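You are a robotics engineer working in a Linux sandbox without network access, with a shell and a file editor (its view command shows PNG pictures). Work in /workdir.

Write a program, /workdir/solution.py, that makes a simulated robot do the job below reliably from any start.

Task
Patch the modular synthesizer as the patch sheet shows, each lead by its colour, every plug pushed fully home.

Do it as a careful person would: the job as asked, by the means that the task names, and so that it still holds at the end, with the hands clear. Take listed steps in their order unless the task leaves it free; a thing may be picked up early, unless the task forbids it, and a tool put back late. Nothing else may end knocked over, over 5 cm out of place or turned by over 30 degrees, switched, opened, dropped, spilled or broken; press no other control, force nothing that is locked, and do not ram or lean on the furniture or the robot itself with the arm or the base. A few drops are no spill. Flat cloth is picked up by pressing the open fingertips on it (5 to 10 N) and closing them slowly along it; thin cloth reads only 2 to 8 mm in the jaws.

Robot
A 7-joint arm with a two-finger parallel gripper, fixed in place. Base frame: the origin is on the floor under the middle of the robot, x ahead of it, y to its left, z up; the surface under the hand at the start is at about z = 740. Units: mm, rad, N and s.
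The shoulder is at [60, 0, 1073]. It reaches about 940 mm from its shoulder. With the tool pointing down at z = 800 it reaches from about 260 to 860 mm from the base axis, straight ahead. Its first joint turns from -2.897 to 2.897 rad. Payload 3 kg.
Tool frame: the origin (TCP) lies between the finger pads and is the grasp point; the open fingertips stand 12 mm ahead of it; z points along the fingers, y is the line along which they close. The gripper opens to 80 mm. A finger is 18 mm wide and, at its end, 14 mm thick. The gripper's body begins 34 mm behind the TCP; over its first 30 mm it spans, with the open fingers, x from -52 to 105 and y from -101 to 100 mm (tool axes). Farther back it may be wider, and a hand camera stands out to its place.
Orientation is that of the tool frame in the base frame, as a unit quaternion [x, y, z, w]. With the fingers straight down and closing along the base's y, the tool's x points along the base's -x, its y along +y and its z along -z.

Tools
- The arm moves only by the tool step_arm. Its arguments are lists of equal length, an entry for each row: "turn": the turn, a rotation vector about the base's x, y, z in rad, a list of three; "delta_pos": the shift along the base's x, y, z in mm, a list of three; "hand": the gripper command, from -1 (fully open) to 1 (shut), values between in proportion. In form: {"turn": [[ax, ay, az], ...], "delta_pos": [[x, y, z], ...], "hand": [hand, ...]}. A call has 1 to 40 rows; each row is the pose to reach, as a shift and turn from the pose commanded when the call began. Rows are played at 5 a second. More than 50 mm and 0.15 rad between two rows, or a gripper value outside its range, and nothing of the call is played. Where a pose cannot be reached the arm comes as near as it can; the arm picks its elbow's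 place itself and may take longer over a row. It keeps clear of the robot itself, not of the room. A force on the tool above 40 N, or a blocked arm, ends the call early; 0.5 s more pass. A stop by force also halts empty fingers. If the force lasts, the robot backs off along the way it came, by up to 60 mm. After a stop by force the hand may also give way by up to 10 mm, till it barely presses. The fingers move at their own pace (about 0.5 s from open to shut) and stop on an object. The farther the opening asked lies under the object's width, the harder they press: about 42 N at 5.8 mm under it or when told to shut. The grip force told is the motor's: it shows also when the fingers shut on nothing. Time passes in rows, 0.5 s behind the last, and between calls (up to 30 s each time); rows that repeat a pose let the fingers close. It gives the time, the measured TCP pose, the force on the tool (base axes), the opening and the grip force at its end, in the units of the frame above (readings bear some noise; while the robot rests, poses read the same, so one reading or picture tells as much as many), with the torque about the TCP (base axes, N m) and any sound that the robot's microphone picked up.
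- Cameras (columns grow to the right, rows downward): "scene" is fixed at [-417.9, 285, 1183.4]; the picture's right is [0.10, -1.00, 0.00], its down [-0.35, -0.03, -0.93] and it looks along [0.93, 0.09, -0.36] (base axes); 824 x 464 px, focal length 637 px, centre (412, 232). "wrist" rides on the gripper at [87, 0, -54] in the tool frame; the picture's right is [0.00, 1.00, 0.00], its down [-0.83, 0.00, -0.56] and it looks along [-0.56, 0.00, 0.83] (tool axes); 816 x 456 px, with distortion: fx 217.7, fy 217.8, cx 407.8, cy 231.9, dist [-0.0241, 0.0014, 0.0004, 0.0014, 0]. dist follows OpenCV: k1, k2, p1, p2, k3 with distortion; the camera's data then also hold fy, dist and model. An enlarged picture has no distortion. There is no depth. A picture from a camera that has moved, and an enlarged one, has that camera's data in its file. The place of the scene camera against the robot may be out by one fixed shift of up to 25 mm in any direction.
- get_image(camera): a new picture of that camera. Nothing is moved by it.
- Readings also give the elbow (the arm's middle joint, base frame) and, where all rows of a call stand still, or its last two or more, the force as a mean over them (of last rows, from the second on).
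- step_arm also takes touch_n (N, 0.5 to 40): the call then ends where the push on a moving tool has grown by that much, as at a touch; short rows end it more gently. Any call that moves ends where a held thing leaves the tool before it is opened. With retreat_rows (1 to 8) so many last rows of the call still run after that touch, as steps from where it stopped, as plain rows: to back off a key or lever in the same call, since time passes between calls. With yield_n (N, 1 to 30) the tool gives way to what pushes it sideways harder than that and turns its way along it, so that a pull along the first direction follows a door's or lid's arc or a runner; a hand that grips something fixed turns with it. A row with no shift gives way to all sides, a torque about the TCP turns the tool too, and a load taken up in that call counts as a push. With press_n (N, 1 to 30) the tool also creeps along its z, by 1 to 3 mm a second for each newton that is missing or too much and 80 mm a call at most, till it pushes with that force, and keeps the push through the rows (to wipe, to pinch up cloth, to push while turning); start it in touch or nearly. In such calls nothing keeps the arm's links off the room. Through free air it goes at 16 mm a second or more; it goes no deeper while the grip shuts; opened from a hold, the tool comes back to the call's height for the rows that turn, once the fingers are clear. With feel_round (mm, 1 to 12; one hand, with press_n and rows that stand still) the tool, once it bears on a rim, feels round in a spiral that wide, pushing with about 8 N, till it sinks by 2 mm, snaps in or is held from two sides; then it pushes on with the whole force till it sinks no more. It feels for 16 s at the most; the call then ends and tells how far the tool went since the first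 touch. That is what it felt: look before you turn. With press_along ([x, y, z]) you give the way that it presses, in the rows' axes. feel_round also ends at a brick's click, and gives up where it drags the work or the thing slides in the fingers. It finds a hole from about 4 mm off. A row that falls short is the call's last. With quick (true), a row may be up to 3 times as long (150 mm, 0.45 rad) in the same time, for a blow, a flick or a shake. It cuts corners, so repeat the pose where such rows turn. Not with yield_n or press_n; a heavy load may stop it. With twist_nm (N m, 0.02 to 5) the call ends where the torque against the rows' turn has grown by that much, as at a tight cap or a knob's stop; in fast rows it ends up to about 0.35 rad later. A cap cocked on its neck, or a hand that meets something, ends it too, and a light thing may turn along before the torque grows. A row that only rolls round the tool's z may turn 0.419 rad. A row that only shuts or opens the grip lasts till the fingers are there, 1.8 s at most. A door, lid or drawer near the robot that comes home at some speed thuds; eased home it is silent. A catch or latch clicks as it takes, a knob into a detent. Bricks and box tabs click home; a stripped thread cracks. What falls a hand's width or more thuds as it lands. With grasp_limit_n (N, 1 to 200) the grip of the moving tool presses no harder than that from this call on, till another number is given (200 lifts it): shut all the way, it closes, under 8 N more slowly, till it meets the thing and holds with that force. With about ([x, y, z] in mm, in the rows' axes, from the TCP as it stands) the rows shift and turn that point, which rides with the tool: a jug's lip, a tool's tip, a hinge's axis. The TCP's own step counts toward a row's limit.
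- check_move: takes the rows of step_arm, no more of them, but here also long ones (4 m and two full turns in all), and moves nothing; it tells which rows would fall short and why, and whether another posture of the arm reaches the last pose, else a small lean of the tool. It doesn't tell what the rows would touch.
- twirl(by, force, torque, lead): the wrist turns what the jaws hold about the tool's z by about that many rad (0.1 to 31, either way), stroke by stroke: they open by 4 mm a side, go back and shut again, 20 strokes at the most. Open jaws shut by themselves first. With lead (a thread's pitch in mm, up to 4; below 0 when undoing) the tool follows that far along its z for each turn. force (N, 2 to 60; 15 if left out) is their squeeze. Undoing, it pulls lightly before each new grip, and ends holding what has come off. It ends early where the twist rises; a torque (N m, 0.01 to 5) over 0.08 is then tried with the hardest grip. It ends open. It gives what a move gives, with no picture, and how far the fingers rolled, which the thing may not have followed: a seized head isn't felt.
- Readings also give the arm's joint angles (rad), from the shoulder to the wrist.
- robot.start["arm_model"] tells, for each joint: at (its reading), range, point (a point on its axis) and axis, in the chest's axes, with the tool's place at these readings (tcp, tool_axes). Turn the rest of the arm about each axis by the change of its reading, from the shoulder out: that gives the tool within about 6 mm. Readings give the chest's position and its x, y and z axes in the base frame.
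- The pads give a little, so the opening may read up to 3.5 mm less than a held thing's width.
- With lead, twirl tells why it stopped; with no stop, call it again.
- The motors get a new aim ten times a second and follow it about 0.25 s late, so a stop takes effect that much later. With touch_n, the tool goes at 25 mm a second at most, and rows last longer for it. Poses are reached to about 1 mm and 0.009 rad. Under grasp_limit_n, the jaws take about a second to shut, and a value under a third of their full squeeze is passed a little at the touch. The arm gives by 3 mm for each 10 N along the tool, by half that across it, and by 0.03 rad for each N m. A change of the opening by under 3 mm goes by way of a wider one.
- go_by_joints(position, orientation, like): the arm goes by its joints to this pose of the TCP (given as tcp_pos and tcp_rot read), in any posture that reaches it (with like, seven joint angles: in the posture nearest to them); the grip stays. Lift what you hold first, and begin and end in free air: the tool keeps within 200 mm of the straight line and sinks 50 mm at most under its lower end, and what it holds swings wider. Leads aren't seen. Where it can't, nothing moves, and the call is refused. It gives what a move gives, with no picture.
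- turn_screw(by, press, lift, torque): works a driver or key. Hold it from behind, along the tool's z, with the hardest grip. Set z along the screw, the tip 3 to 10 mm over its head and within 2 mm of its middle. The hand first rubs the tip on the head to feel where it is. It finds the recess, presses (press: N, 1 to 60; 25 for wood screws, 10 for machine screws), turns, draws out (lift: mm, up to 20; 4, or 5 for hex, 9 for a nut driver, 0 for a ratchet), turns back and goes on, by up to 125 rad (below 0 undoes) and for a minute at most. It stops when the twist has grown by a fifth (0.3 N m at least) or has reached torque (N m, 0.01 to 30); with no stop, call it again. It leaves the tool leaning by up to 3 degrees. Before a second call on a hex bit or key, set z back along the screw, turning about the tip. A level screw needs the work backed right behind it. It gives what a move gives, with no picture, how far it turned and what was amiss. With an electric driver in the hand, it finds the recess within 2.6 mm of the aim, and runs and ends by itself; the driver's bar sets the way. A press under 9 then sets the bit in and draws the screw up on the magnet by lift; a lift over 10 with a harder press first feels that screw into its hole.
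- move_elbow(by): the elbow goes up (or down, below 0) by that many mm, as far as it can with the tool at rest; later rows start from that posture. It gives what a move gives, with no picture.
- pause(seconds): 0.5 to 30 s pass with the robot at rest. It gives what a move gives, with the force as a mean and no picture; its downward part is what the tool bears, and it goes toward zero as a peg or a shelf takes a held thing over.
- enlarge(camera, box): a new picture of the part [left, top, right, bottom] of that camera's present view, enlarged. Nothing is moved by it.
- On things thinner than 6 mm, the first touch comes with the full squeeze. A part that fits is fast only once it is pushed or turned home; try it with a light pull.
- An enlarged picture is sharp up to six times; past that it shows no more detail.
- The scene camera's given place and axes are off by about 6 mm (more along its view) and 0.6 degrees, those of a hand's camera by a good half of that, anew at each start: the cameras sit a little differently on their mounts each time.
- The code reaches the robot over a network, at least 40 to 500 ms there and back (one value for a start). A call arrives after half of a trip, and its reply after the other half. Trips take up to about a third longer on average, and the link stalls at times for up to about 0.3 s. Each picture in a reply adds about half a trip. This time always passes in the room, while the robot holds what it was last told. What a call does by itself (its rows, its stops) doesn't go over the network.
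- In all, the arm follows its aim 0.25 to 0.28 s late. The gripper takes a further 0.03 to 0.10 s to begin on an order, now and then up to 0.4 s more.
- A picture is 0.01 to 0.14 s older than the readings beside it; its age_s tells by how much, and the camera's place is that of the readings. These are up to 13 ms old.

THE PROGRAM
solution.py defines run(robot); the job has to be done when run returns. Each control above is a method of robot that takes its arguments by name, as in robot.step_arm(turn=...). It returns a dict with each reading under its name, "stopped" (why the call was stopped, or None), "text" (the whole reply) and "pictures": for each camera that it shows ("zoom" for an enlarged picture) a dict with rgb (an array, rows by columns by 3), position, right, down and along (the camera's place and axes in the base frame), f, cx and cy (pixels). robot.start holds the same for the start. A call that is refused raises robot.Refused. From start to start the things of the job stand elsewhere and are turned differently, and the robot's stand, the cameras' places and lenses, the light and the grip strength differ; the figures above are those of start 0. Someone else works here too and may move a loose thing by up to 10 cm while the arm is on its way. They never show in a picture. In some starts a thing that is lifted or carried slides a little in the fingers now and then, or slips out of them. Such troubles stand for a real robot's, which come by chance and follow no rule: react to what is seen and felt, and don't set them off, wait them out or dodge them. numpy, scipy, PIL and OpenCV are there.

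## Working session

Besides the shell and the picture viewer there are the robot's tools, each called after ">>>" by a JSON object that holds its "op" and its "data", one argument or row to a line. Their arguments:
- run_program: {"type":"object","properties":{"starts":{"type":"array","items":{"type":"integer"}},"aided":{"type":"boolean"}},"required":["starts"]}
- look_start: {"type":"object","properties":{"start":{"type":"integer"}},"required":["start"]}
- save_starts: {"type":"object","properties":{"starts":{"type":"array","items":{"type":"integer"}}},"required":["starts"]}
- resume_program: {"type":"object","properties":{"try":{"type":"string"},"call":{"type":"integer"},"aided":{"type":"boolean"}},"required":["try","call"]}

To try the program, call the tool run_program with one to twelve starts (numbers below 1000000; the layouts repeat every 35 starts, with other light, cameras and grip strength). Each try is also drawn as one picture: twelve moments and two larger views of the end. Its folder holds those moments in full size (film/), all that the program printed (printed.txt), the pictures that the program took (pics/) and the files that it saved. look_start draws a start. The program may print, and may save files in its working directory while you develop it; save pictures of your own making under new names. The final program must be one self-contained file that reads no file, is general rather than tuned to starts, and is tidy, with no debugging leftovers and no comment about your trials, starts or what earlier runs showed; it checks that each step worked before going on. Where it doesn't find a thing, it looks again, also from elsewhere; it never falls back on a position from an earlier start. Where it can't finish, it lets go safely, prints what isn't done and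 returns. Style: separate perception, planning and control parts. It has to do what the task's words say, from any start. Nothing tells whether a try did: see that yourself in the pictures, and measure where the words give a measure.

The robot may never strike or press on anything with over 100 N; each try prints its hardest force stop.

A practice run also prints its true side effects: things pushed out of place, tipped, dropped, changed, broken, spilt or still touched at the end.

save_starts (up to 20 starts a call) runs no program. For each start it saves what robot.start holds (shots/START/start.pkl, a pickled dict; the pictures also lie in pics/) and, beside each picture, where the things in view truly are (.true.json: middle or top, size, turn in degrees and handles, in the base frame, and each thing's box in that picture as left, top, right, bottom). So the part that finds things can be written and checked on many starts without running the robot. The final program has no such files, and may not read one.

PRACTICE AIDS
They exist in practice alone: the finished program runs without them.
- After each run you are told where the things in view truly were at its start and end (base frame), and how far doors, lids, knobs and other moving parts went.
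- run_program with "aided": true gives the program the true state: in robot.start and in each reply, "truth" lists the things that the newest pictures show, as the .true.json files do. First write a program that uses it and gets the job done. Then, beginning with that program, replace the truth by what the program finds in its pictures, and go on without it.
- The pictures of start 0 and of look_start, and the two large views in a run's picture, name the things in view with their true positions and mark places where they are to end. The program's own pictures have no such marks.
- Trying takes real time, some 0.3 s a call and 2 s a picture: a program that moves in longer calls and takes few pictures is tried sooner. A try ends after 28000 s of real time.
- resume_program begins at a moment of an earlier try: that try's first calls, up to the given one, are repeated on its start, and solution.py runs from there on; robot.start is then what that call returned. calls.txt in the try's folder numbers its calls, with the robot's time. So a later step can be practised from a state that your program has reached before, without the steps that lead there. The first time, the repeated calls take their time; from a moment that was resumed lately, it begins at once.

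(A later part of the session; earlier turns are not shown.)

```bash
cd /workdir; cat src/r_job.py
```

```text
# ======================================================================================
# Control: the job
# ======================================================================================


class Patcher(Scout):
    """Handles the leads."""

    def __init__(self, robot):
        super().__init__(robot)
        self.lead = None                    # the colour of the lead at hand
        self.held = None                    # the plug between the jaws, in the tool frame
        self.unrolled = None                # how it lies there if its roll against the case has missed
        self.failed = []                    # poses of grasps that did not work
        self.caught = np.full(3, np.inf)    # where a plug lies by which its lead could not be pulled free
        self.laid_out = Counter()           # colour: how often that lead was laid out afresh

    # ---- carrying --------------------------------------------------------------------

    def travel(self, target, opening=None):
        """Goes to a pose. Where the lead of a held plug holds it back, it goes higher, and then draws the lead clear."""
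        def snag_on_way(lowest):
            return self.carry(*route(self.room, self.arm.aim, target, hand_points(12.0), self.anchor(self.lead), lowest))

        if self.held is None:
            super().travel(target, opening)
            return
        self.arm.raise_elbow()
        snag = snag_on_way(CRUISE) and snag_on_way(CRUISE + 70)
        for swing in PULL_SWINGS:
            if snag and self.pull_clear(snag, swing):
                snag = snag_on_way(CRUISE)
        if snag:
            raise Caught("it is caught under the case")

    def carry(self, *targets, pull=TAUT):
        """Takes the held plug through these poses.

        If its lead holds it back, it goes back a little, and gives where that was and how the lead tugged there.
        """
        arm = self.arm
        stopped = arm.move(*targets, step=35.0, settle=1, touch_n=pull)
        if arm.gap < 2.0:
            raise Setback("the plug has slipped from the jaws")
        if not stopped:
            return None
        if not arm.reading["stopped"]:
            raise Setback(stopped)
        tug = self.feel_tug()
        taut = arm.pose.p
        arm.retrace(2)
        return taut, tug

    def feel_tug(self):
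        """Raises the hand till the lead pulls clearly on it, and gives that force."""
        for _ in range(4):
            self.arm.shift(UP * 6, settle=4)
            tug = np.array(self.arm.reading.get("mean force", self.arm.force))
            if np.linalg.norm(tug) > 0.8 * TAUT:
                break
        return tug

    def pull_clear(self, snag, swing):
        """Draws the held lead away from that end of the case where it is caught; tells whether there was room to try."""
        poses = plan_pull(self.room, self.arm.aim, *snag, swing, self.anchor(self.lead))
        if poses and self.arm.move(*poses, step=35.0, settle=1, touch_n=HARD_PULL):
            self.arm.retrace(2)
        return bool(poses)

    # ---- picking up ------------------------------------------------------------------

    def find_grasp(self, jack, thorough):
        """The best grasp of a loose plug of the lead, that plug and its pictures; None if there is none."""
        loose, seen, options = 2 - len(self.jacks_done(self.lead)), [], []

        def known(point, within):
            return any(np.linalg.norm(plug.middle - point) < within for plug in seen)

        for target, axis in self.places_to_look(self.lead, jack, thorough):
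            if known(target, 50.0):
                continue
            plugs, views = self.look_for_plugs(self.lead, target, axis)
            for plug in [plug for plug in plugs if not known(plug.middle, 8.0)][:loose]:
                seen.append(plug)
                grasp = plan_grasp(self.room, plug, self.clutter(plug, views), self.failed)
                if grasp:
                    grasp.cost += 5.0 * (np.linalg.norm(plug.middle - self.caught) < 40)
                    options.append((grasp, plug, views))
            if len(seen) >= loose or any(grasp.cost < EASY_GRASP for grasp, _, _ in options):
                break
        self.sightings[self.lead] = [(plug.middle, plug.axis) for plug in seen]
        return min(options, key=lambda option: option[0].cost + end_cost(self.room, option[1]), default=None)

    def pick_up(self, grasp, plug, views):
        """Checks a loose plug once more from just above it, and picks it up."""
        clutter, failed = self.clutter(plug, views), list(self.failed)
        for _ in range(2):
            self.failed = failed + [grasp.pose]
            self.travel(grasp.pose.shifted(UP * 30), grasp.opening)
            view = self.camera.close_up(plug.at(np.array([-10.0, 60.0])), 25)
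            shades = [self.shade(each, self.lead) for each in views + [view]]
            plug = measure_loose(views + [view], shades, plug, self.room.floor(plug.middle))
            if plug_likeness(view, shades[-1], plug.middle[None], plug.axis[None])[0] < 0.4:
                raise Setback("the plug is not as it was seen")
            grasp = plan_grasp(self.room, plug, clutter, failed) or grasp
            if turning(self.arm.aim, grasp.pose) < 0.2:
                break
        self.failed = failed + [grasp.pose]
        self.close_on(self.lower_round(grasp))
        self.failed, self.sightings[self.lead] = failed, []

    def lower_round(self, grasp):
        """Lowers the open fingers round a plug, pressing down any cable that arches there. Gives the plug in the tool frame."""
        arm = self.arm
        near, lowest = grasp.pose.shifted(UP * 6), grasp.pose.shifted(-UP * 3 * grasp.grounded)
        arm.go(grasp.pose.shifted(UP * 30), grasp.pose.shifted(UP * 18), step=15.0, opening=grasp.opening)
        for _ in range(3):
            rows = interpolate([arm.aim, near.at_height(min(near.p[2], arm.aim.p[2]))], 3.0, 0.1)
            touched = arm.play(rows + interpolate([rows[-1], lowest, lowest], 1.0, 0.1), touch_n=2.5)
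            held = Plug(grasp.held.tip - (arm.pose.p[2] - grasp.pose.p[2]) * grasp.pose.R[2], grasp.held.axis)
            if not touched or held.at(pinch_of(grasp.held))[2] <= DEEPEST_PINCH + 1.0:
                return held
        arm.shift(UP * 30, step=15.0)
        raise Setback("something is under the hand")

    def close_on(self, held):
        """Shuts the fingers on a plug, lightly at first, and lifts it off the table."""
        arm = self.arm
        if arm.force[2] > 5.0:
            arm.shift(UP * 1.5)
        arm.set_grip(0.0, grasp_limit_n=LIGHT_GRIP)
        self.held = held
        if 8.0 < arm.gap < 18.0:
            arm.shift(UP * 12, step=4.0, grasp_limit_n=HARD_GRIP)
        if not self.holds_plug_alone():
            self.let_go()
            raise Setback("the jaws did not get hold of the plug")

    def holds_plug(self):
        return self.held is not None and 8.0 < self.arm.gap < 12.0

    def holds_plug_alone(self):
        """Whether the hard grip has the plug, and no cable pinched beside it."""
        return self.holds_plug() and self.arm.gap < 11.1

    def look_at_held(self, among_leads=False):
        """Measures the plug between the jaws. Among leads, a picture that shows much less of it than the last is passed over."""
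        if not self.holds_plug():
            raise Setback("the plug has slipped from the jaws")
        around = self.held.at(np.array([-6.0, 58.0]))[:, None] + lattice((-9, 9), (-12, 12), (0,))
        view = self.camera.close_up(self.arm.pose.out(around))
        guesses = [self.held, self.unrolled] if self.unrolled and self.upright() else [self.held]
        held = measure_held(view, colour_map(view.rgb, self.gains, self.lead), self.camera.tool_of(view), guesses)
        if held and (not among_leads or held.support > 0.8 * self.held.support):
            self.held = held
        elif not among_leads:
            raise Setback("no plug of this lead shows between the jaws")

    # ---- standing a plug upright -----------------------------------------------------

    def upright(self):
        return -0.3 < dip_of(self.held) - np.pi / 2 < 0.38

    def stand_upright(self, jack, tried):
        """Rolls the held plug about its tip against the case till it points along the fingers."""
        arm, room, facing = self.arm, self.room, facing_of(self.held)
        contact, inward = plan_roll(room, self.held, arm.aim, jack, self.anchor(self.lead), tried)
        tried.append(contact)

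        def above():
            return Pose(room.panel.out(contact - 35 * inward + UP * 120), axes(-UP, facing * room.panel.R @ inward))

        self.travel(above())
        if not self.follow_panel(self.look_at_jacks(contact, 4)):
            self.overlook()
            self.travel(above())
        self.look_at_held()
        if self.upright() or facing_of(self.held) != facing:
            return
        way = room.panel.R @ inward
        path = roll_path(self.held, room.panel.out(contact), way)
        arm.go(path[0].shifted(UP * 40 - 10 * way), step=25.0)
        arm.set_grip(0.0, grasp_limit_n=LIGHT_GRIP)
        lead_in = interpolate([arm.aim, path[0].shifted(UP * 5 - 8 * way), path[0]], 5.0, 0.1)
        stopped = arm.play(lead_in + path[1:] + path[-1:], touch_n=12.0)
        if stopped:
            arm.shift(UP * 25 - 10 * way, grasp_limit_n=HARD_GRIP)
            raise Setback("the plug did not roll")
        self.unrolled = Plug(self.held.at(3.0), self.held.axis)
        self.held = Plug(room.panel.out(contact - 1.5 * inward - 2 * UP), way * np.cos(ROLL_END) - UP * np.sin(ROLL_END)).within(path[-1])
        arm.shift(-8 * way, grasp_limit_n=HARD_GRIP, settle=1)

    # ---- plugging in -----------------------------------------------------------------

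    def depth_in(self):
        """How far the held plug's tip is under the panel's face."""
        return self.room.panel.p[2] - self.arm.pose.out(self.held.tip)[2]

    def line_up(self, jack):
        """Looks at the held plug and its jack, and gives the pose that has the tip at the jack's mouth."""
        view = self.look_at_jacks(JACKS[jack], 4)
        if not self.follow_panel(view):
            was = self.room.panel.into(self.arm.aim.p), self.room.panel.R.T @ self.arm.aim.R
            self.overlook()
            self.travel(Pose(self.room.panel.out(was[0]), self.room.panel.R @ was[1]))
            view = self.look_at_jacks(JACKS[jack], 4)
            self.follow_panel(view)
        self.look_at_held(among_leads=True)
        if not self.upright():
            raise Setback("the plug is not upright in the jaws")
        tool = self.camera.tool_of(view)
        mouth = self.room.panel.out(JACKS[jack]) + self.arm.pose.p - tool.p
        return Pose.placing(self.held.tip, mouth, plumb(self.held, level(tool.R[:, 0])))

    def plug_in(self, jack, tried):
        """Brings the upright plug over its jack, finds the hole, pushes the plug home and lets go."""
        arm = self.arm
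        home = plan_insertion(self.room, self.held, jack, arm.aim, tried)
        tried.append(home)
        self.travel(home.at_height(self.room.panel.p[2] + CRUISE))
        self.look_at_held()
        if not self.upright():
            raise Setback("the plug is not upright in the jaws")
        above = self.room.panel.out(JACKS[jack] + UP * 14)
        arm.go(Pose.placing(self.held.tip, above, plumb(self.held, level(home.R[:, 0]))), step=25.0, settle=1)
        for attempt in range(3):
            mouth = self.line_up(jack)
            if attempt:
                self.sweep_round(mouth, 7.0 + 4 * attempt)
            if self.find_hole(mouth) and self.press_home():
                self.room.plugged[jack] = self.lead
                self.leave_plug()
                return
            arm.shift(UP * (self.depth_in() + 14), step=5.0, settle=1)
        raise Setback("the plug does not go into its jack")

    def sweep_round(self, mouth, radius):
        """Leads the held plug's tip round a jack, just over the panel, to push off any cable that lies across it."""
        arm = self.arm
        ring = [radius * heading(angle) for angle in yaw_of(mouth) + np.linspace(0, 2.5 * np.pi, 16)]
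        arm.go(mouth.shifted(ring[0] + UP * 6), step=10.0)
        arm.move(mouth.shifted(ring[0] - UP * 3), step=1.5, touch_n=2.5)
        low = UP * (arm.pose.p[2] + 1.5 - mouth.p[2])
        arm.move(*(mouth.shifted(offset + low) for offset in ring[:1] + ring), step=10.0, touch_n=6.0)

    def find_hole(self, mouth):
        """Tries the held plug at and about a jack's supposed mouth; tells whether its pin went in."""
        arm, misses = self.arm, []
        frame = Pose(mouth.out(self.held.tip), axes(UP, mouth.R[:, 0]))
        arm.heard.discard("snap")
        for _ in range(5):
            aim = mouth.shifted(frame.R @ plan_peck(misses))
            arm.go(arm.aim.at_height(max(arm.aim.p[2], aim.p[2] + 4)), aim.shifted(UP * 4), step=10.0, settle=2)
            drift = (arm.pose.out(self.held.tip) - aim.out(self.held.tip)) * [1, 1, 0]
            aim = aim.shifted(-0.6 * drift * (1.0 < np.linalg.norm(drift) < 4.0))
            arm.move(aim.shifted(UP * 2), aim.shifted(-UP * 13), step=3.0, touch_n=12.0)
            if self.depth_in() > 4.5:
                return True
            misses.append(frame.into(arm.pose.out(self.held.tip)))
        return False

    def press_home(self):
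        """Pushes the held plug on and tells whether it snapped home. Where it sticks, a lighter grip lets it straighten."""
        arm = self.arm
        for force in (20.0, 28.0):
            lowest = arm.aim.shifted(-UP * (PIN_LENGTH + 13 - self.depth_in()))
            resisted = arm.move(lowest, step=2.0, touch_n=force - np.clip(arm.force[2], 0, 10))
            if "snap" in arm.heard:
                self.bottom_out()
                return True
            if not resisted:
                raise Setback("the plug gave way in the jaws")
            if force == 20.0:
                arm.set_grip(0.0, grasp_limit_n=LIGHT_GRIP)
                arm.set_grip(0.0, grasp_limit_n=HARD_GRIP)
        return False

    def bottom_out(self):
        """Presses the held plug down till it sinks no more, and eases off."""
        arm, over = self.arm, Pose(self.arm.pose.p, self.arm.aim.R)
        for _ in range(3):
            height = arm.pose.p[2]
            arm.go(over.at_height(height - SEATING_PUSH), step=2.0, settle=1)
            if arm.pose.p[2] > height - 0.7:
                break
        arm.go(over.at_height(arm.pose.p[2] - 1.0))

    def release(self):
        self.arm.set_grip(RELEASE_OPENING)
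        self.held = self.unrolled = None

    def let_go(self):
        self.release()
        self.arm.shift(UP * 60, step=15.0)

    def leave_plug(self):
        """Opens the fingers round a standing plug and takes them off it sideways, so that its cable does not catch on them."""
        arm, here = self.arm, self.arm.aim
        self.release()
        for aside in np.outer((1, -1), level(here.R[:, 0])):
            if not arm.move(here.shifted(aside * RUN_UP + UP * 10), here.shifted(aside * 35 + UP * 100), step=15.0, touch_n=5.0):
                return
            arm.retrace()
        arm.shift(UP * 100, step=15.0)

    def unplug(self, jack, gap=0.0):
        """Takes hold of the plug that stands in a jack, its barrel so far off the panel, and pulls it out."""
        arm, room, held, tried = self.arm, self.room, Plug(UP * UPRIGHT_TIP, UP), []
        for _ in range(3):
            tried.append(plan_insertion(room, held, jack, arm.aim, tried))
            run_up = tried[-1].R[:, 0] * RUN_UP
            self.travel(tried[-1].shifted(UP * (gap + 55) + run_up), RELEASE_OPENING)
            view = self.look_at_jacks(JACKS[jack], 4)
            self.follow_panel(view)
            place = room.panel.out(JACKS[jack] + UP * (gap + UPRIGHT_TIP - PIN_LENGTH)) + arm.pose.p - self.camera.tool_of(view).p
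            pose = Pose(place, tried[-1].R)
            if arm.move(pose.shifted(UP * 4 + run_up), pose, step=5.0, touch_n=6.0, settle=1):
                arm.retrace()
                continue
            arm.set_grip(0.0, grasp_limit_n=HARD_GRIP)
            if arm.gap < 6.0:
                del room.plugged[jack]
                self.leave_plug()
                raise Setback("its plug has come out of the jack")
            self.held = held
            if self.holds_plug_alone() and not arm.move(pose.shifted(UP * 25), step=4.0, touch_n=25.0) and self.holds_plug():
                del room.plugged[jack]
                arm.heard.discard("pop")
                return
            self.leave_plug()
        raise Setback("its plug cannot be pulled from the jack")

    # ---- laying a lead out afresh ----------------------------------------------------

    def free_place(self, jack):
        """A place for a plug of the lead within its reach of a jack, clear of the other leads."""
        shades = [self.shade(view, *(COLOURS.keys() - {self.lead})) for view in self.overview]
        clutter = lead_points(self.overview, shades, self.room.table, self.room.panel.p, 380.0, (3.0,), 3.0)
        return plan_laying(self.room, jack, clutter, self.failed)

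    def lay_out(self, jack):
        """Pulls the lead's plug out of a jack, lifts the whole lead and lays its other plug where it is easy to get at."""
        self.laid_out[self.lead] += 1
        self.take_overview()
        place = self.free_place(jack)
        self.unplug(jack)
        rising, sinking = laying_path(self.room.panel.out(JACKS[jack]), place)
        for swing in PULL_SWINGS:
            snag = self.carry(self.arm.aim.at_height(max(self.arm.aim.p[2], rising[0].p[2])), *rising, pull=FIRM_PULL)
            if snag is None:
                self.arm.shift(np.zeros(3), settle=4)
                self.arm.go(*sinking, step=12.0)
                self.sightings[self.lead] = [(place.middle, place.axis)]
                return
            self.pull_clear(snag, swing)

    def put_down(self):
        """Lays the held plug on a free part of the table."""
        arm, room = self.arm, self.room
        nearest = np.argmin(np.linalg.norm(room.panel.out(JACKS) - arm.aim.p, axis=1))
        place = self.free_place((self.jacks_done(self.lead) or [nearest])[0])
        pose = Pose.placing(self.held.middle, place.middle, axes(-UP, place.axis) @ turn([0, 0.6 * self.upright(), 0]))
        with contextlib.suppress(Setback):
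            self.travel(pose.shifted(UP * 50))
        arm.move(arm.aim.at_height(pose.p[2]), step=5.0, touch_n=3.0)
        self.sightings[self.lead] = [(arm.aim.out(self.held.middle), place.axis)]
        self.let_go()

    # ---- the whole job ---------------------------------------------------------------

    def connect(self):
        """Puts a plug of the lead into its jack, the jack nearer to an end of the case first."""
        done = self.jacks_done(self.lead)
        jack = max((jack for jack in self.patch[self.lead] if jack not in done), key=lambda jack: abs(JACKS[jack, 0]))
        found = self.find_grasp(jack, thorough=not done)
        if done and (found is None or found[0].cost > HARD_GRASP + 2 * self.laid_out[self.lead]):
            jack = done[0]
            self.lay_out(jack)
        elif found:
            self.pick_up(*found)
        else:
            raise Lost("no plug is to be got at")
        self.install(jack)

    def install(self, jack):
        """Gets the held plug into a jack."""
        rolls, insertions = [], []
        for last in (False, False, False, True):
            try:
                if not self.upright():
                    self.stand_upright(jack, rolls)
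                self.plug_in(jack, insertions)
                return
            except Setback as setback:
                if last or isinstance(setback, Caught) or not self.holds_plug():
                    raise

    def recover(self, setback):
        """Reports a setback, empties the hand and looks for the synthesizer again."""
        print(f"The {self.lead} lead: {setback}.")
        if self.held and self.arm.gap > 2.0:
            with contextlib.suppress(Setback):
                self.put_down()
                if isinstance(setback, Caught):
                    self.caught = self.sightings[self.lead][0][0]
        with contextlib.suppress(Setback):
            self.release()
            self.overlook()

    def patch_lead(self, colour):
        """Works at a lead till both its plugs are in. If a plug is heard to come out, it sees to that first."""
        for _ in range(8):
            try:
                if "pop" in self.arm.heard:
                    self.mend(self.inspect())
                if len(self.jacks_done(colour)) == 2:
                    return
                self.lead = colour
                self.connect()
            except Setback as setback:
                self.recover(setback)
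                if isinstance(setback, Lost):
                    return

    def mend(self, faults):
        """Strikes off the plugs that have come out, and sets anew those that stand proud."""
        for jack in [jack for jack, gap in faults.items() if gap is None]:
            del self.room.plugged[jack]
        for jack in faults.keys() & self.room.plugged.keys():
            self.lead = self.room.plugged[jack]
            self.unplug(jack, faults[jack])
            self.install(jack)

    def work(self):
        """Does the job, and gives the colours of the leads that are not known to be in order."""
        self.survey()
        undone = list(self.patch)
        for last in (False, False, False, True):
            for colour in self.patch:
                self.patch_lead(colour)
            try:
                faults = self.inspect()
                undone = [colour for colour, jacks in self.patch.items() if len(self.jacks_done(colour)) < 2 or faults.keys() & jacks]
                if last or not undone:
                    break
                self.mend(faults)
            except Setback as setback:
                self.recover(setback)
        return undone

    def withdraw(self):
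        """Takes the open hand up and clear of the work."""
        with contextlib.suppress(Setback):
            if self.room:
                self.travel(self.in_front(0.0, -110.0, 270.0), RELEASE_OPENING)


def run(robot):
    patcher = Patcher(robot)
    try:
        undone = patcher.work()
        print(f"Not done: these leads are not fully plugged in: {', '.join(undone)}." if undone else "The patch is done.")
    except Setback as setback:
        print(f"Not done: {setback}.")
    patcher.withdraw()
```

```bash
cd /workdir; cat src/k_room.py src/l_grasp.py
```

```text
# ======================================================================================
# Planning: room for the hand
# ======================================================================================


def lattice(xs, ys, zs):
    return np.array(list(itertools.product(xs, ys, zs)), float)


def fingertips(opening):
    """The corners and edges of the fingers' ends, in the tool frame."""
    inner = opening / 2
    return lattice((-9, 0, 9), (-inner - 14, -inner - 7, -inner, inner, inner + 7, inner + 14), (FINGER_END,))


def hand_points(opening):
    """Points on the undersides of the fingers, the gripper, its camera and the wrist, in the tool frame."""
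    flanks = [lattice((-9, 9), (-opening / 2 - out, opening / 2 + out), (z,)) for out, z in ((16, 0), (21, -14), (26, -28))]
    camera = [lattice((x,), (-15, -5, 5, 15), (z,)) for x, z in
              ((35, -66), (48, -66), (61, -66), (75, -61), (86, -54), (97, -47), (105, -58), (111, -72))]
    wrist = [60 * heading(angle) + UP * z for angle in np.arange(0, 6.2, np.pi / 6) for z in (-130, -190, -250)]
    return np.vstack([fingertips(opening), *flanks, *camera, wrist,
                      lattice((-20, -7, 7, 20), np.linspace(-102, 102, 21), (-34,)),
                      lattice((-22, 22), (-102, -60, 60, 102), (-65, -100)),
                      lattice((-52, -40, -28), np.linspace(-30, 30, 6), (-50,))])


def box_distance(points, low, high):
    """The distance from an axis-parallel box; below zero inside it."""
    beyond = np.maximum(np.subtract(low, points), points - high)
    return np.linalg.norm(np.maximum(beyond, 0), axis=-1) + np.minimum(beyond.max(-1), 0)


class Room:
    """What is known to stand on and around the table."""

    def __init__(self, panel, sheet, brink):
        self.panel, self.sheet, self.brink = panel, sheet, brink
        self.table = panel.p[2] - PANEL_HEIGHT
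        self.plugged = {}                   # jack: colour of the plug in it
        self.others = cKDTree(np.full((1, 3), 1e5))

    def add_surfaces(self, points):
        """Takes as obstacles those surface points that are not the synthesizer's, the sheet's or the arm's."""
        unknown = (np.minimum(self.from_case(points), self.from_sheet(points)) > 22) & (np.linalg.norm(points[:, :2], axis=1) > 230)
        self.others = cKDTree(obstacle_columns(points[unknown], self.table))

    def from_case(self, points):
        local = np.abs(self.panel.into(points) + UP * 200) - UP * 200
        rim = CASE_HEIGHT - PANEL_HEIGHT
        return np.min([box_distance(local, [-99, -99, -200], [CASE_HALF[0], CASE_FRONT, 0]),
                       box_distance(local, [CASE_HALF[0] - 14, -99, -200], [*CASE_HALF, rim]),
                       box_distance(local, [-99, PANEL_HALF_DEPTH, -200], [CASE_HALF[0], CASE_FRONT, rim])], axis=0)

    def from_sheet(self, points):
        top = SHEET_SIZE[1] * np.sin(SHEET_SLOPE)
        around = box_distance(self.sheet.into(points), [-SHEET_SIZE[0] / 2, 0, -200], [SHEET_SIZE[0] / 2, SHEET_STAND, top])
        return np.maximum(around, sheet_face(self.sheet).into(points)[..., 2]) - 3

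    def distance(self, points, ignore=None):
        """How far points are from everything but the table, the loose leads and the plug in jack `ignore`."""
        local = self.panel.into(points)
        nearest = np.min([self.from_case(points), self.from_sheet(points), box_distance(local, *KNOB_STRIP),
                          self.others.query(points, distance_upper_bound=45.0)[0] - 3], axis=0)
        for jack in self.plugged.keys() - {ignore}:
            top = JACKS[jack] + UP * (PLUG_LENGTH - PIN_LENGTH)
            nearest = np.minimum(nearest, box_distance(local, JACKS[jack], top) - BARREL_RADIUS - 1)
        return np.minimum(nearest, 40.0)

    def clearance(self, poses, points, ignore=None):
        """For each pose, the least distance that these points of the tool keep."""
        return self.distance(np.array([pose.out(points) for pose in poses]), ignore).min(1)

    def floor(self, point):
        """The height of what lies under a point: the panel or the table."""
        return self.panel.p[2] if np.all(np.abs(self.panel.into(point)[:2]) < CASE_HALF) else self.table

    def outward(self, point):
        """The way along which the hand can lie beside the nearest side of the case."""
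        x, y, _ = self.panel.into(point)
        return self.panel.R @ ([np.sign(x), 0, 0] if abs(y) - CASE_HALF[1] > abs(x) - CASE_HALF[0] + 20 else [0, -1, 0])

    def hides(self, eye, point):
        return bool(self.distance(np.linspace(point + 4 * unit(eye - point), eye, 60)).min() < 0)


def strain(pose):
    """Zero where the arm reaches a pose with ease, also from above, and over 1 where it does not."""
    wrist = pose.out(WRIST_PLACE) - SHOULDER
    down = wrist @ pose.R[:, 2]
    stretch = np.hypot(np.sqrt(max(wrist @ wrist - down ** 2, 0.0)) - 88.0, down)
    roll = wrist_roll(pose)
    return max(0.0, (stretch - 690) / 30, (335 - np.linalg.norm(wrist[:2])) / 35,
               1 + (ROLL_RANGE[0] - roll) / 0.25, 1 + (roll - ROLL_RANGE[1]) / 0.25)


def within_reach(pose):
    """A pose with the tool leaning away from the shoulder as far as it takes to reach it."""
    sideways = np.cross(heading(bearing(pose.p)), UP)
    leaning = [Pose(pose.p, turn(sideways * lean) @ pose.R) for lean in np.arange(0.0, 0.8, 0.15)]
    return min(leaning, key=lambda each: max(strain(each), 0.5))


def turning(start, end):
    return float(np.linalg.norm(lean_and_yaw(end) - lean_and_yaw(start)))


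def route(room, start, end, points, anchor=None, lowest=CRUISE):
    """Waypoints from one pose in free air to another, on the first way that keeps these tool points clear.

    With an anchor, the way keeps as near to it as the lead in the hand needs.
    """
    def lifted(pose, height):
        place = pose.p + UP * max(0.0, room.panel.p[2] + height - pose.p[2])
        if anchor is not None:
            place += level(anchor - place) * max(0.0, np.linalg.norm(place - anchor) - max(SLACK_REACH, np.linalg.norm(pose.p - anchor))) * 1.2
        return Pose(place, pose.R)

    ways = []
    for height in (lowest, lowest + 60, lowest + 130):
        first, last = lifted(start, height), lifted(end, height)
        between = room.panel.into((first.p + last.p) / 2)
        hub = room.panel.out([np.clip(between[0], -200, 200), -70.0, between[2]])
        ways += [[first, last, end], [first, Pose(hub, first.R), Pose(hub, last.R), last, end]]
    need = min(12.0, room.clearance([start, end], points).min() - 1)
    easy, kept = max(1.0, strain(start), strain(end)), []
    for way in ways:
        rows = interpolate([start, *way], 20.0, 0.15)
        kept.append(min(room.clearance(rows, points).min(), need + 10 * (easy + 0.1 - max(map(strain, rows)))))
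        if kept[-1] >= need:
            return way
    return ways[int(np.argmax(kept))]


def viewpoints(room, target, start, facing=None):
    """Two poses side by side from which the hand camera looks down on a point of the table; none if there is no room for that."""
    yaws = np.r_[yaw_of(start if facing is None else Pose(target, axes(-UP, facing))) + np.radians(np.arange(0, 360, 30))]
    points, options = hand_points(LOOKING_OPENING), []
    around = target + lattice((-25, 25), (-25, 25), (0,))
    around = np.vstack([target, around[room.distance(around) > 6]])
    for yaw, back in itertools.product(yaws, (30.0, 0.0, 75.0)):
        R = axes(-UP, heading(yaw))
        poses = [Pose(np.r_[target[:2], room.panel.p[2] + CRUISE] + R @ [-back, aside, 0], R) for aside in (-110, -50, 0, 50, 110)]
        hidden = [np.mean([room.hides(pose.out(CAMERA_PLACE), point) for point in around]) for pose in poses]
        costs = [6 * blind + 0.5 * strain(pose) + max(0.0, 20 - kept) if strain(pose) <= 1 and kept > 5 else np.inf
                 for pose, blind, kept in zip(poses, hidden, room.clearance(poses, points))]
        cost = 0.4 * angle_between(R[:, 0], heading(yaws[0])) + abs(back - 30) / 100
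        for first, second, extra in ((1, 3, 0.0), (0, 2, 0.3), (2, 4, 0.3)):
            options.append((cost + extra + costs[first] + costs[second], [poses[first], poses[second]]))
    cost, pair = min(options, key=lambda option: option[0])
    return sorted(pair, key=lambda pose: np.linalg.norm(pose.p - start.p)) if cost < np.inf else []


# ======================================================================================
# Planning: grasps, the roll against the case, and laying a lead out
# ======================================================================================


@dataclass
class Grasp:
    pose: Pose
    opening: float
    held: Plug                  # the plug in the tool frame, once the jaws are shut
    grounded: bool              # whether the fingertips go down to what the plug lies on
    cost: float


def grasp_shape(plug, floor, place, width, twist, roll, pitch):
    """The grasp of a lying plug at `place`, tip towards the camera, with the hand so turned from plumb and square."""
    R = axes(-UP, turn(UP * twist) @ level(plug.axis)) @ turn([roll, 0, 0]) @ turn([0, pitch, 0])
    opening = width + 26 * abs(np.tan(twist))
    axis = unit((plug.axis @ R) * [1, 0, 1])
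    ahead = 3.0 - 12 * np.clip(axis[2], 0, 0.3)
    lowest = -(fingertips(opening) @ R[2]).min()
    deepest = (floor + lowest - plug.at(place)[2] + ahead * R[2, 0]) / -R[2, 2]
    depth = max(deepest, 6.5)
    behind = place - max(0.0, depth - 7.5) - 4 * abs(np.sin(twist))
    pinch = np.array([ahead, 0.0, depth])
    cost = (0.4 * max(0.0, depth - 8)) ** 2 + (twist / 0.6) ** 2 + (roll / 0.3) ** 2 + (pitch / 0.5) ** 2
    cost += ((GRIP_PLACES[0] - place) / 7) ** 2 + (GRIP_WIDTHS[0] - width) / 12
    return Grasp(Pose.placing(pinch, plug.at(behind), R), opening, Plug(pinch + behind * axis, axis), deepest > 4.5,
                 cost + 10 * max(0.0, -axis[2] - 0.1) + (np.inf if depth > DEEPEST_PINCH else 0.0))


def depth_of(held):
    """Where the pads pinch a held plug, as the tool's z."""
    return held.at(pinch_of(held))[2]


def clutter_cost(grasp, clutter, floor):
    """What it costs that other leads lie under the open fingers, hold them up, or lie between them and the plug."""
    inner = grasp.opening / 2
    local = grasp.pose.into(clutter.points)
    across = np.where(np.abs(local[:, 0]) < 10.5, np.abs(local[:, 1]), 0.0)
    under = (across > inner - 1) & (across < inner + 15.5)
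    swept = (across > BARREL_RADIUS + 1) & (across <= inner - 1)
    lift = floor + 2 * CABLE_RADIUS - grasp.pose.out(local * [1, 1, 0] + UP * FINGER_END)[:, 2]
    propping = under & (clutter.points[:, 2] < floor + 2 * CABLE_RADIUS) & (depth_of(grasp.held) + lift > DEEPEST_PINCH)
    behind = np.linspace(0.0, PLUG_LENGTH, 26)
    radii = np.select([behind < PIN_LENGTH, behind <= BARREL_END], [PIN_RADIUS, BARREL_RADIUS], TAIL_RADII[0])
    free = min((np.min(box_distance(grasp.pose.into(plug.at(behind)), [-9, -inner - 14, -99], [9, inner + 14, FINGER_END]) - radii)
                for plug in clutter.plugs), default=np.inf)
    return (2 * np.tanh(under.sum() / 40) + 5 * np.tanh(propping.sum() / 12) + 3 * np.tanh(swept.sum() / 40)
            + np.interp(free, (-4.5, -1.5, 2.0), (5.0, 0.8, 0.0)))


def end_cost(room, plug):
    """What speaks against a plug that lies near an end of the case: a lead that is caught there comes free best by its outer plug."""
    return float(np.interp(abs(room.panel.into(plug.middle)[0]), (190.0, 300.0), (3.0, 0.0)))


def plan_grasp(room, plug, clutter, failed):
    """The best grasp of a loose plug that leaves the hand room, or None. `failed` holds poses that did not work."""
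    twists, rolls = (np.radians(sorted({*angles, *(-angle for angle in angles)})) for angles in ((0, 15, 30, 45), (0, 3, 5, 7, 9, 11)))
    floor, best = room.floor(plug.middle), None
    pitches = np.radians([-10, 0, 12, 22])
    shapes = [grasp_shape(plug, floor, *shape) for shape in itertools.product(GRIP_PLACES, GRIP_WIDTHS, twists, rolls, pitches)]
    for grasp in sorted(shapes, key=lambda shape: shape.cost):
        limit = best.cost if best else np.inf
        if grasp.cost >= limit:
            break
        effort = strain(grasp.pose)
        grasp.cost += effort + clutter_cost(grasp, clutter, floor)
        for pose in failed:
            away = np.linalg.norm(pose.p - grasp.pose.p)
            grasp.cost += (away < 20) * (1 + 2 * (away + 25 * turning(pose, grasp.pose) < 6))
        if effort > 1 or grasp.cost >= limit:
            continue
        points = grasp.pose.out(hand_points(grasp.opening))
        points[:, 2] = np.maximum(points[:, 2], floor + 5)
        kept = room.distance(points).min()
        grasp.cost += 0.25 * max(0.0, 6 - kept)
        if kept >= 1.0 and grasp.cost < limit:
            best = grasp
    return best


def plan_laying(room, jack, clutter, failed):
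    """Where to lay a plug down for an easy grasp, pointing away from the case and within its lead's reach of a jack."""
    places = [([side * x, y], [side, -0.8 * (y < -80)]) for side in (-1, 1) for x in (250, 275, 300) for y in (-90, -60, -30, 0)]
    places += [([x, y], [0, -1]) for x in range(-160, 161, 40) for y in (-115, -135)]
    points, mouth, options = hand_points(LOOKING_OPENING), room.panel.out(JACKS[jack]), []
    for place, way in places:
        middle, axis = room.panel.out([*place, BARREL_RADIUS - PANEL_HEIGHT]), room.panel.R @ unit([*way, 0])
        plug = Plug(middle + PLUG_MIDDLE * axis, axis)
        grasps = [Pose(middle + UP * 7, axes(-UP, turn(UP * twist) @ axis)) for twist in (-0.35, 0.0, 0.35)]
        away = np.linalg.norm(place - JACKS[jack, :2])
        cost = np.mean(40 - room.clearance(grasps, points)) / 10 + 3 * strain(grasps[1]) + abs(away - 180) / 80 + 5 * (away > 250)
        cost += 3 * np.tanh(np.exp(-np.sum((clutter - middle) ** 2, axis=1) / 35 ** 2).sum() / 15)
        cost += sum(np.linalg.norm(pose.p - middle) < 50 for pose in failed)
        cost += max(0.0, 85 - room.brink.into(plug.tip)[1]) / 10 + 5 * (max(map(strain, laying_path(mouth, plug)[0])) > 1)
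        options.append((cost, plug))
    return min(options, key=lambda option: option[0])[1]


def laying_path(mouth, place):
    """The poses that lift a lead by the plug from the jack at `mouth`, and those that then lay its other plug at `place`."""
    over = Pose(mouth + UP * CRUISE, axes(-UP, -place.axis))
    hanging = Pose(place.tip + UP * HANGING_LENGTH, over.R)
    rising = [over, over.at_height(hanging.p[2] + 90), hanging.shifted(UP * 60)]
    sinking = [hanging, hanging.shifted(-50 * place.axis - UP * 50), over]
    return [[within_reach(pose) for pose in poses] for poses in (rising, sinking)]


def dip_of(held):
    """How far a held plug points from the tool's x towards its z."""
    return float(np.arctan2(held.axis[2], held.axis[0]))


def pinch_of(held):
    """The middle of the part of a held plug's barrel that lies between the pads, as a distance from its tip."""
    behind = np.linspace(PIN_LENGTH, BARREL_END, 53)
    gaps = box_distance(held.at(behind) * [1, 0, 1], [-9, -1, -10], [9, 1, FINGER_END + 4 * abs(held.axis[0])])
    return float(behind[gaps <= max(gaps.min(), 0.0)].mean())


def facing_of(held):
    """1 if a held plug leans towards the camera, -1 if away from it."""
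    return 1.0 if held.axis[0] > 0 else -1.0


def roll_path(held, contact, inward):
    """Poses that stand a held plug upright about its tip, which rests at `contact` on a wall that it leans towards."""
    facing, reach = facing_of(held), pinch_of(held) + 1.0
    dip = np.arctan2(held.axis[2], facing * held.axis[0])
    pinch, tilt = held.at(reach), np.clip(ROLL_START - dip, 0.0, 0.55)
    square = axes(-UP, facing * inward)
    poses = []
    for share in np.linspace(0, 1, 16):
        angle = dip + tilt + share * (ROLL_END - dip - tilt)
        radius = reach - np.interp(share, (0.0, 0.2, 0.6), (0.0, 3.2, 2.5))
        place = contact + radius * (UP * np.sin(angle) - inward * np.cos(angle))
        poses.append(Pose.placing(pinch, place, square @ turn([0, -facing * tilt * (1 - share), 0])))
    return poses


def plan_roll(room, held, start, jack, anchor, tried):
    """The best place on the case to stand a held plug upright, with the lead's other end at `anchor`.

    Gives the contact and the way into the wall, both in the panel's frame.
    """
    walls = [([side * CASE_HALF[0], y, -7.0], [-side, 0.0, 0.0]) for side in (-1, 1) for y in (-45, -58, -30, -15, 0, 20)]
    walls += [([x, -CASE_FRONT, -7.0], [0.0, 1.0, 0.0]) for x in range(-140, 141, 35)]
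    points, options = hand_points(12.0), []
    for index, (contact, inward) in enumerate(walls):
        way = room.panel.R @ inward
        path = roll_path(held, room.panel.out(contact), way)
        poses = [path[0].shifted(-12 * way), *path[::3]]
        cost = 0.5 * max(0.0, 8 - room.clearance(poses, points).min()) + 10 * (strain(path[0]) > 1) + strain(path[0])
        cost += (np.linalg.norm(path[0].p - start.p) + 2 * np.linalg.norm(contact - JACKS[jack])) / 500 + 0.15 * turning(start, path[0])
        cost += 0.02 * (index % 6) + 1.5 * (inward[1] > 0) + sum(np.linalg.norm(contact - other) < 25 for other in tried)
        if anchor is not None:
            cost += max(0.0, np.linalg.norm(path[0].p - anchor) - SLACK_REACH) / 15
        options.append((cost, np.array(contact, float), np.array(inward)))
    return min(options, key=lambda option: option[0])[1:]


def plan_pull(room, start, taut, tug, swing, anchor):
    """Poses that draw a lead out from under an end of the case; at the place `taut` it has held the hand back by the force `tug`.

    The pull is as flat as there is room for, and leads away from the case's middle so as not to turn the case.
    It is swung from there by `swing` round the nearer corner.
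    """
    points, options = hand_points(12.0), []
    x, y, _ = room.panel.into(taut + unit(tug) * (taut[2] - room.table) / max(-unit(tug)[2], 0.3))
    side, y = np.sign(x), np.clip(y, -CASE_HALF[1], CASE_HALF[1])
    caught = room.panel.out([side * CASE_HALF[0], y, -PANEL_HEIGHT])
    lengths = max(100.0, np.linalg.norm(taut - caught)) + np.arange(-30, 111, 20)
    for off, slope in itertools.product(np.radians((0, -7, 7, -15, 15, -30, 30, -45, 45)), np.radians((12, 22, 35))):
        way = room.panel.R @ (heading(np.arctan2(y, CASE_HALF[0]) + np.sign(y) * swing + off) * [side, 1, 1])
        places = caught + np.outer(lengths, way * np.cos(slope) + UP * np.sin(slope))
        places[:, 2] = np.maximum(places[:, 2], room.panel.p[2])
        for_lead = room.distance(places * [1, 1, 0] + UP * room.panel.p[2]) > 6
        if anchor is not None:
            for_lead &= np.linalg.norm(places - anchor, axis=1) < SLACK_REACH + 50
        for yaw in np.radians(np.arange(-90, 91, 30)):
            poses = [Pose(place, axes(-UP, turn(UP * yaw) @ way)) for place in places]
            free = for_lead & (room.clearance(poses, points) > 15) & [strain(pose) < 1 for pose in poses]
            reach = [*free, False].index(False)
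            cost = 0.3 * turning(start, poses[0]) + 0.6 * abs(yaw) + 4 * slope + (6 - 1.5 * np.sign(off * y)) * abs(off) - 3 * np.sqrt(reach)
            options.append((cost, poses[:reach]))
    need = min(10.0, room.clearance([start], points)[0] - 3)
    for _, poses in sorted(options, key=lambda option: option[0]):
        for way in ([poses[0]], [Pose(poses[0].p, start.R), poses[0]]) if len(poses) > 3 else ():
            if room.clearance(interpolate([start, *way], 15.0, 0.15), points).min() > need:
                return way + poses[-1:]
    return []


def plan_insertion(room, held, jack, start, tried):
    """The tool's pose that has a held plug home in a jack, with room for the open fingers to come and go ahead."""
    points, options = hand_points(RELEASE_OPENING), []
    home = room.panel.out(JACKS[jack] - UP * PIN_LENGTH)
    for yaw in yaw_of(room.panel) + np.radians(np.arange(0, 360, 15)):
        pose = Pose.placing(held.tip, home, plumb(held, heading(yaw)))
        kept = room.clearance([pose.shifted(share * (heading(yaw) * RUN_UP + UP * 6)) for share in (0.0, 0.5, 1.0)], points, jack).min()
        cost = max(0.0, 10 - kept) + 10 * (strain(pose) > 1) + 2.5 * strain(pose) + turning(start, pose)
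        options.append((cost + 2 * sum(turning(other, pose) < 0.6 for other in tried), pose))
    return min(options, key=lambda option: option[0])[1]


def plan_peck(misses):
    """Where a hole most likely is, given where the tip met the panel instead.

    All are offsets from its supposed mouth, with x towards the camera and z up. A tip that meets
    the panel late is nearer to the camera than it seemed, by about as much.
    """
    spots = lattice(np.arange(-5.0, 5.1, 0.25), np.arange(-3.0, 3.1, 0.25), (0.0,))
    late = np.clip(-max(miss[2] for miss in misses) - 0.3, -2.0, 3.0) if misses else 0.0
    odds = (1 + ((spots[:, 0] + late) / 2.0) ** 2 + (spots[:, 1] / 1.3) ** 2) ** -2
    for miss in misses:
        odds *= 1 - 0.9 * np.exp(-(np.linalg.norm((spots - miss)[:, :2], axis=1) / 1.3) ** 3)
    nearness = np.exp(-np.sum((spots[:, None] - spots) ** 2, axis=-1) / 1.2 ** 2)
    return spots[np.argmax(nearness @ odds)]


def plumb(held, facing):
    """The tool's axes, with its x towards `facing`, that point a held plug straight down."""
    return axes(-UP, facing) @ axes(held.axis, np.array([1.0, 0.0, 0.0])).T
```

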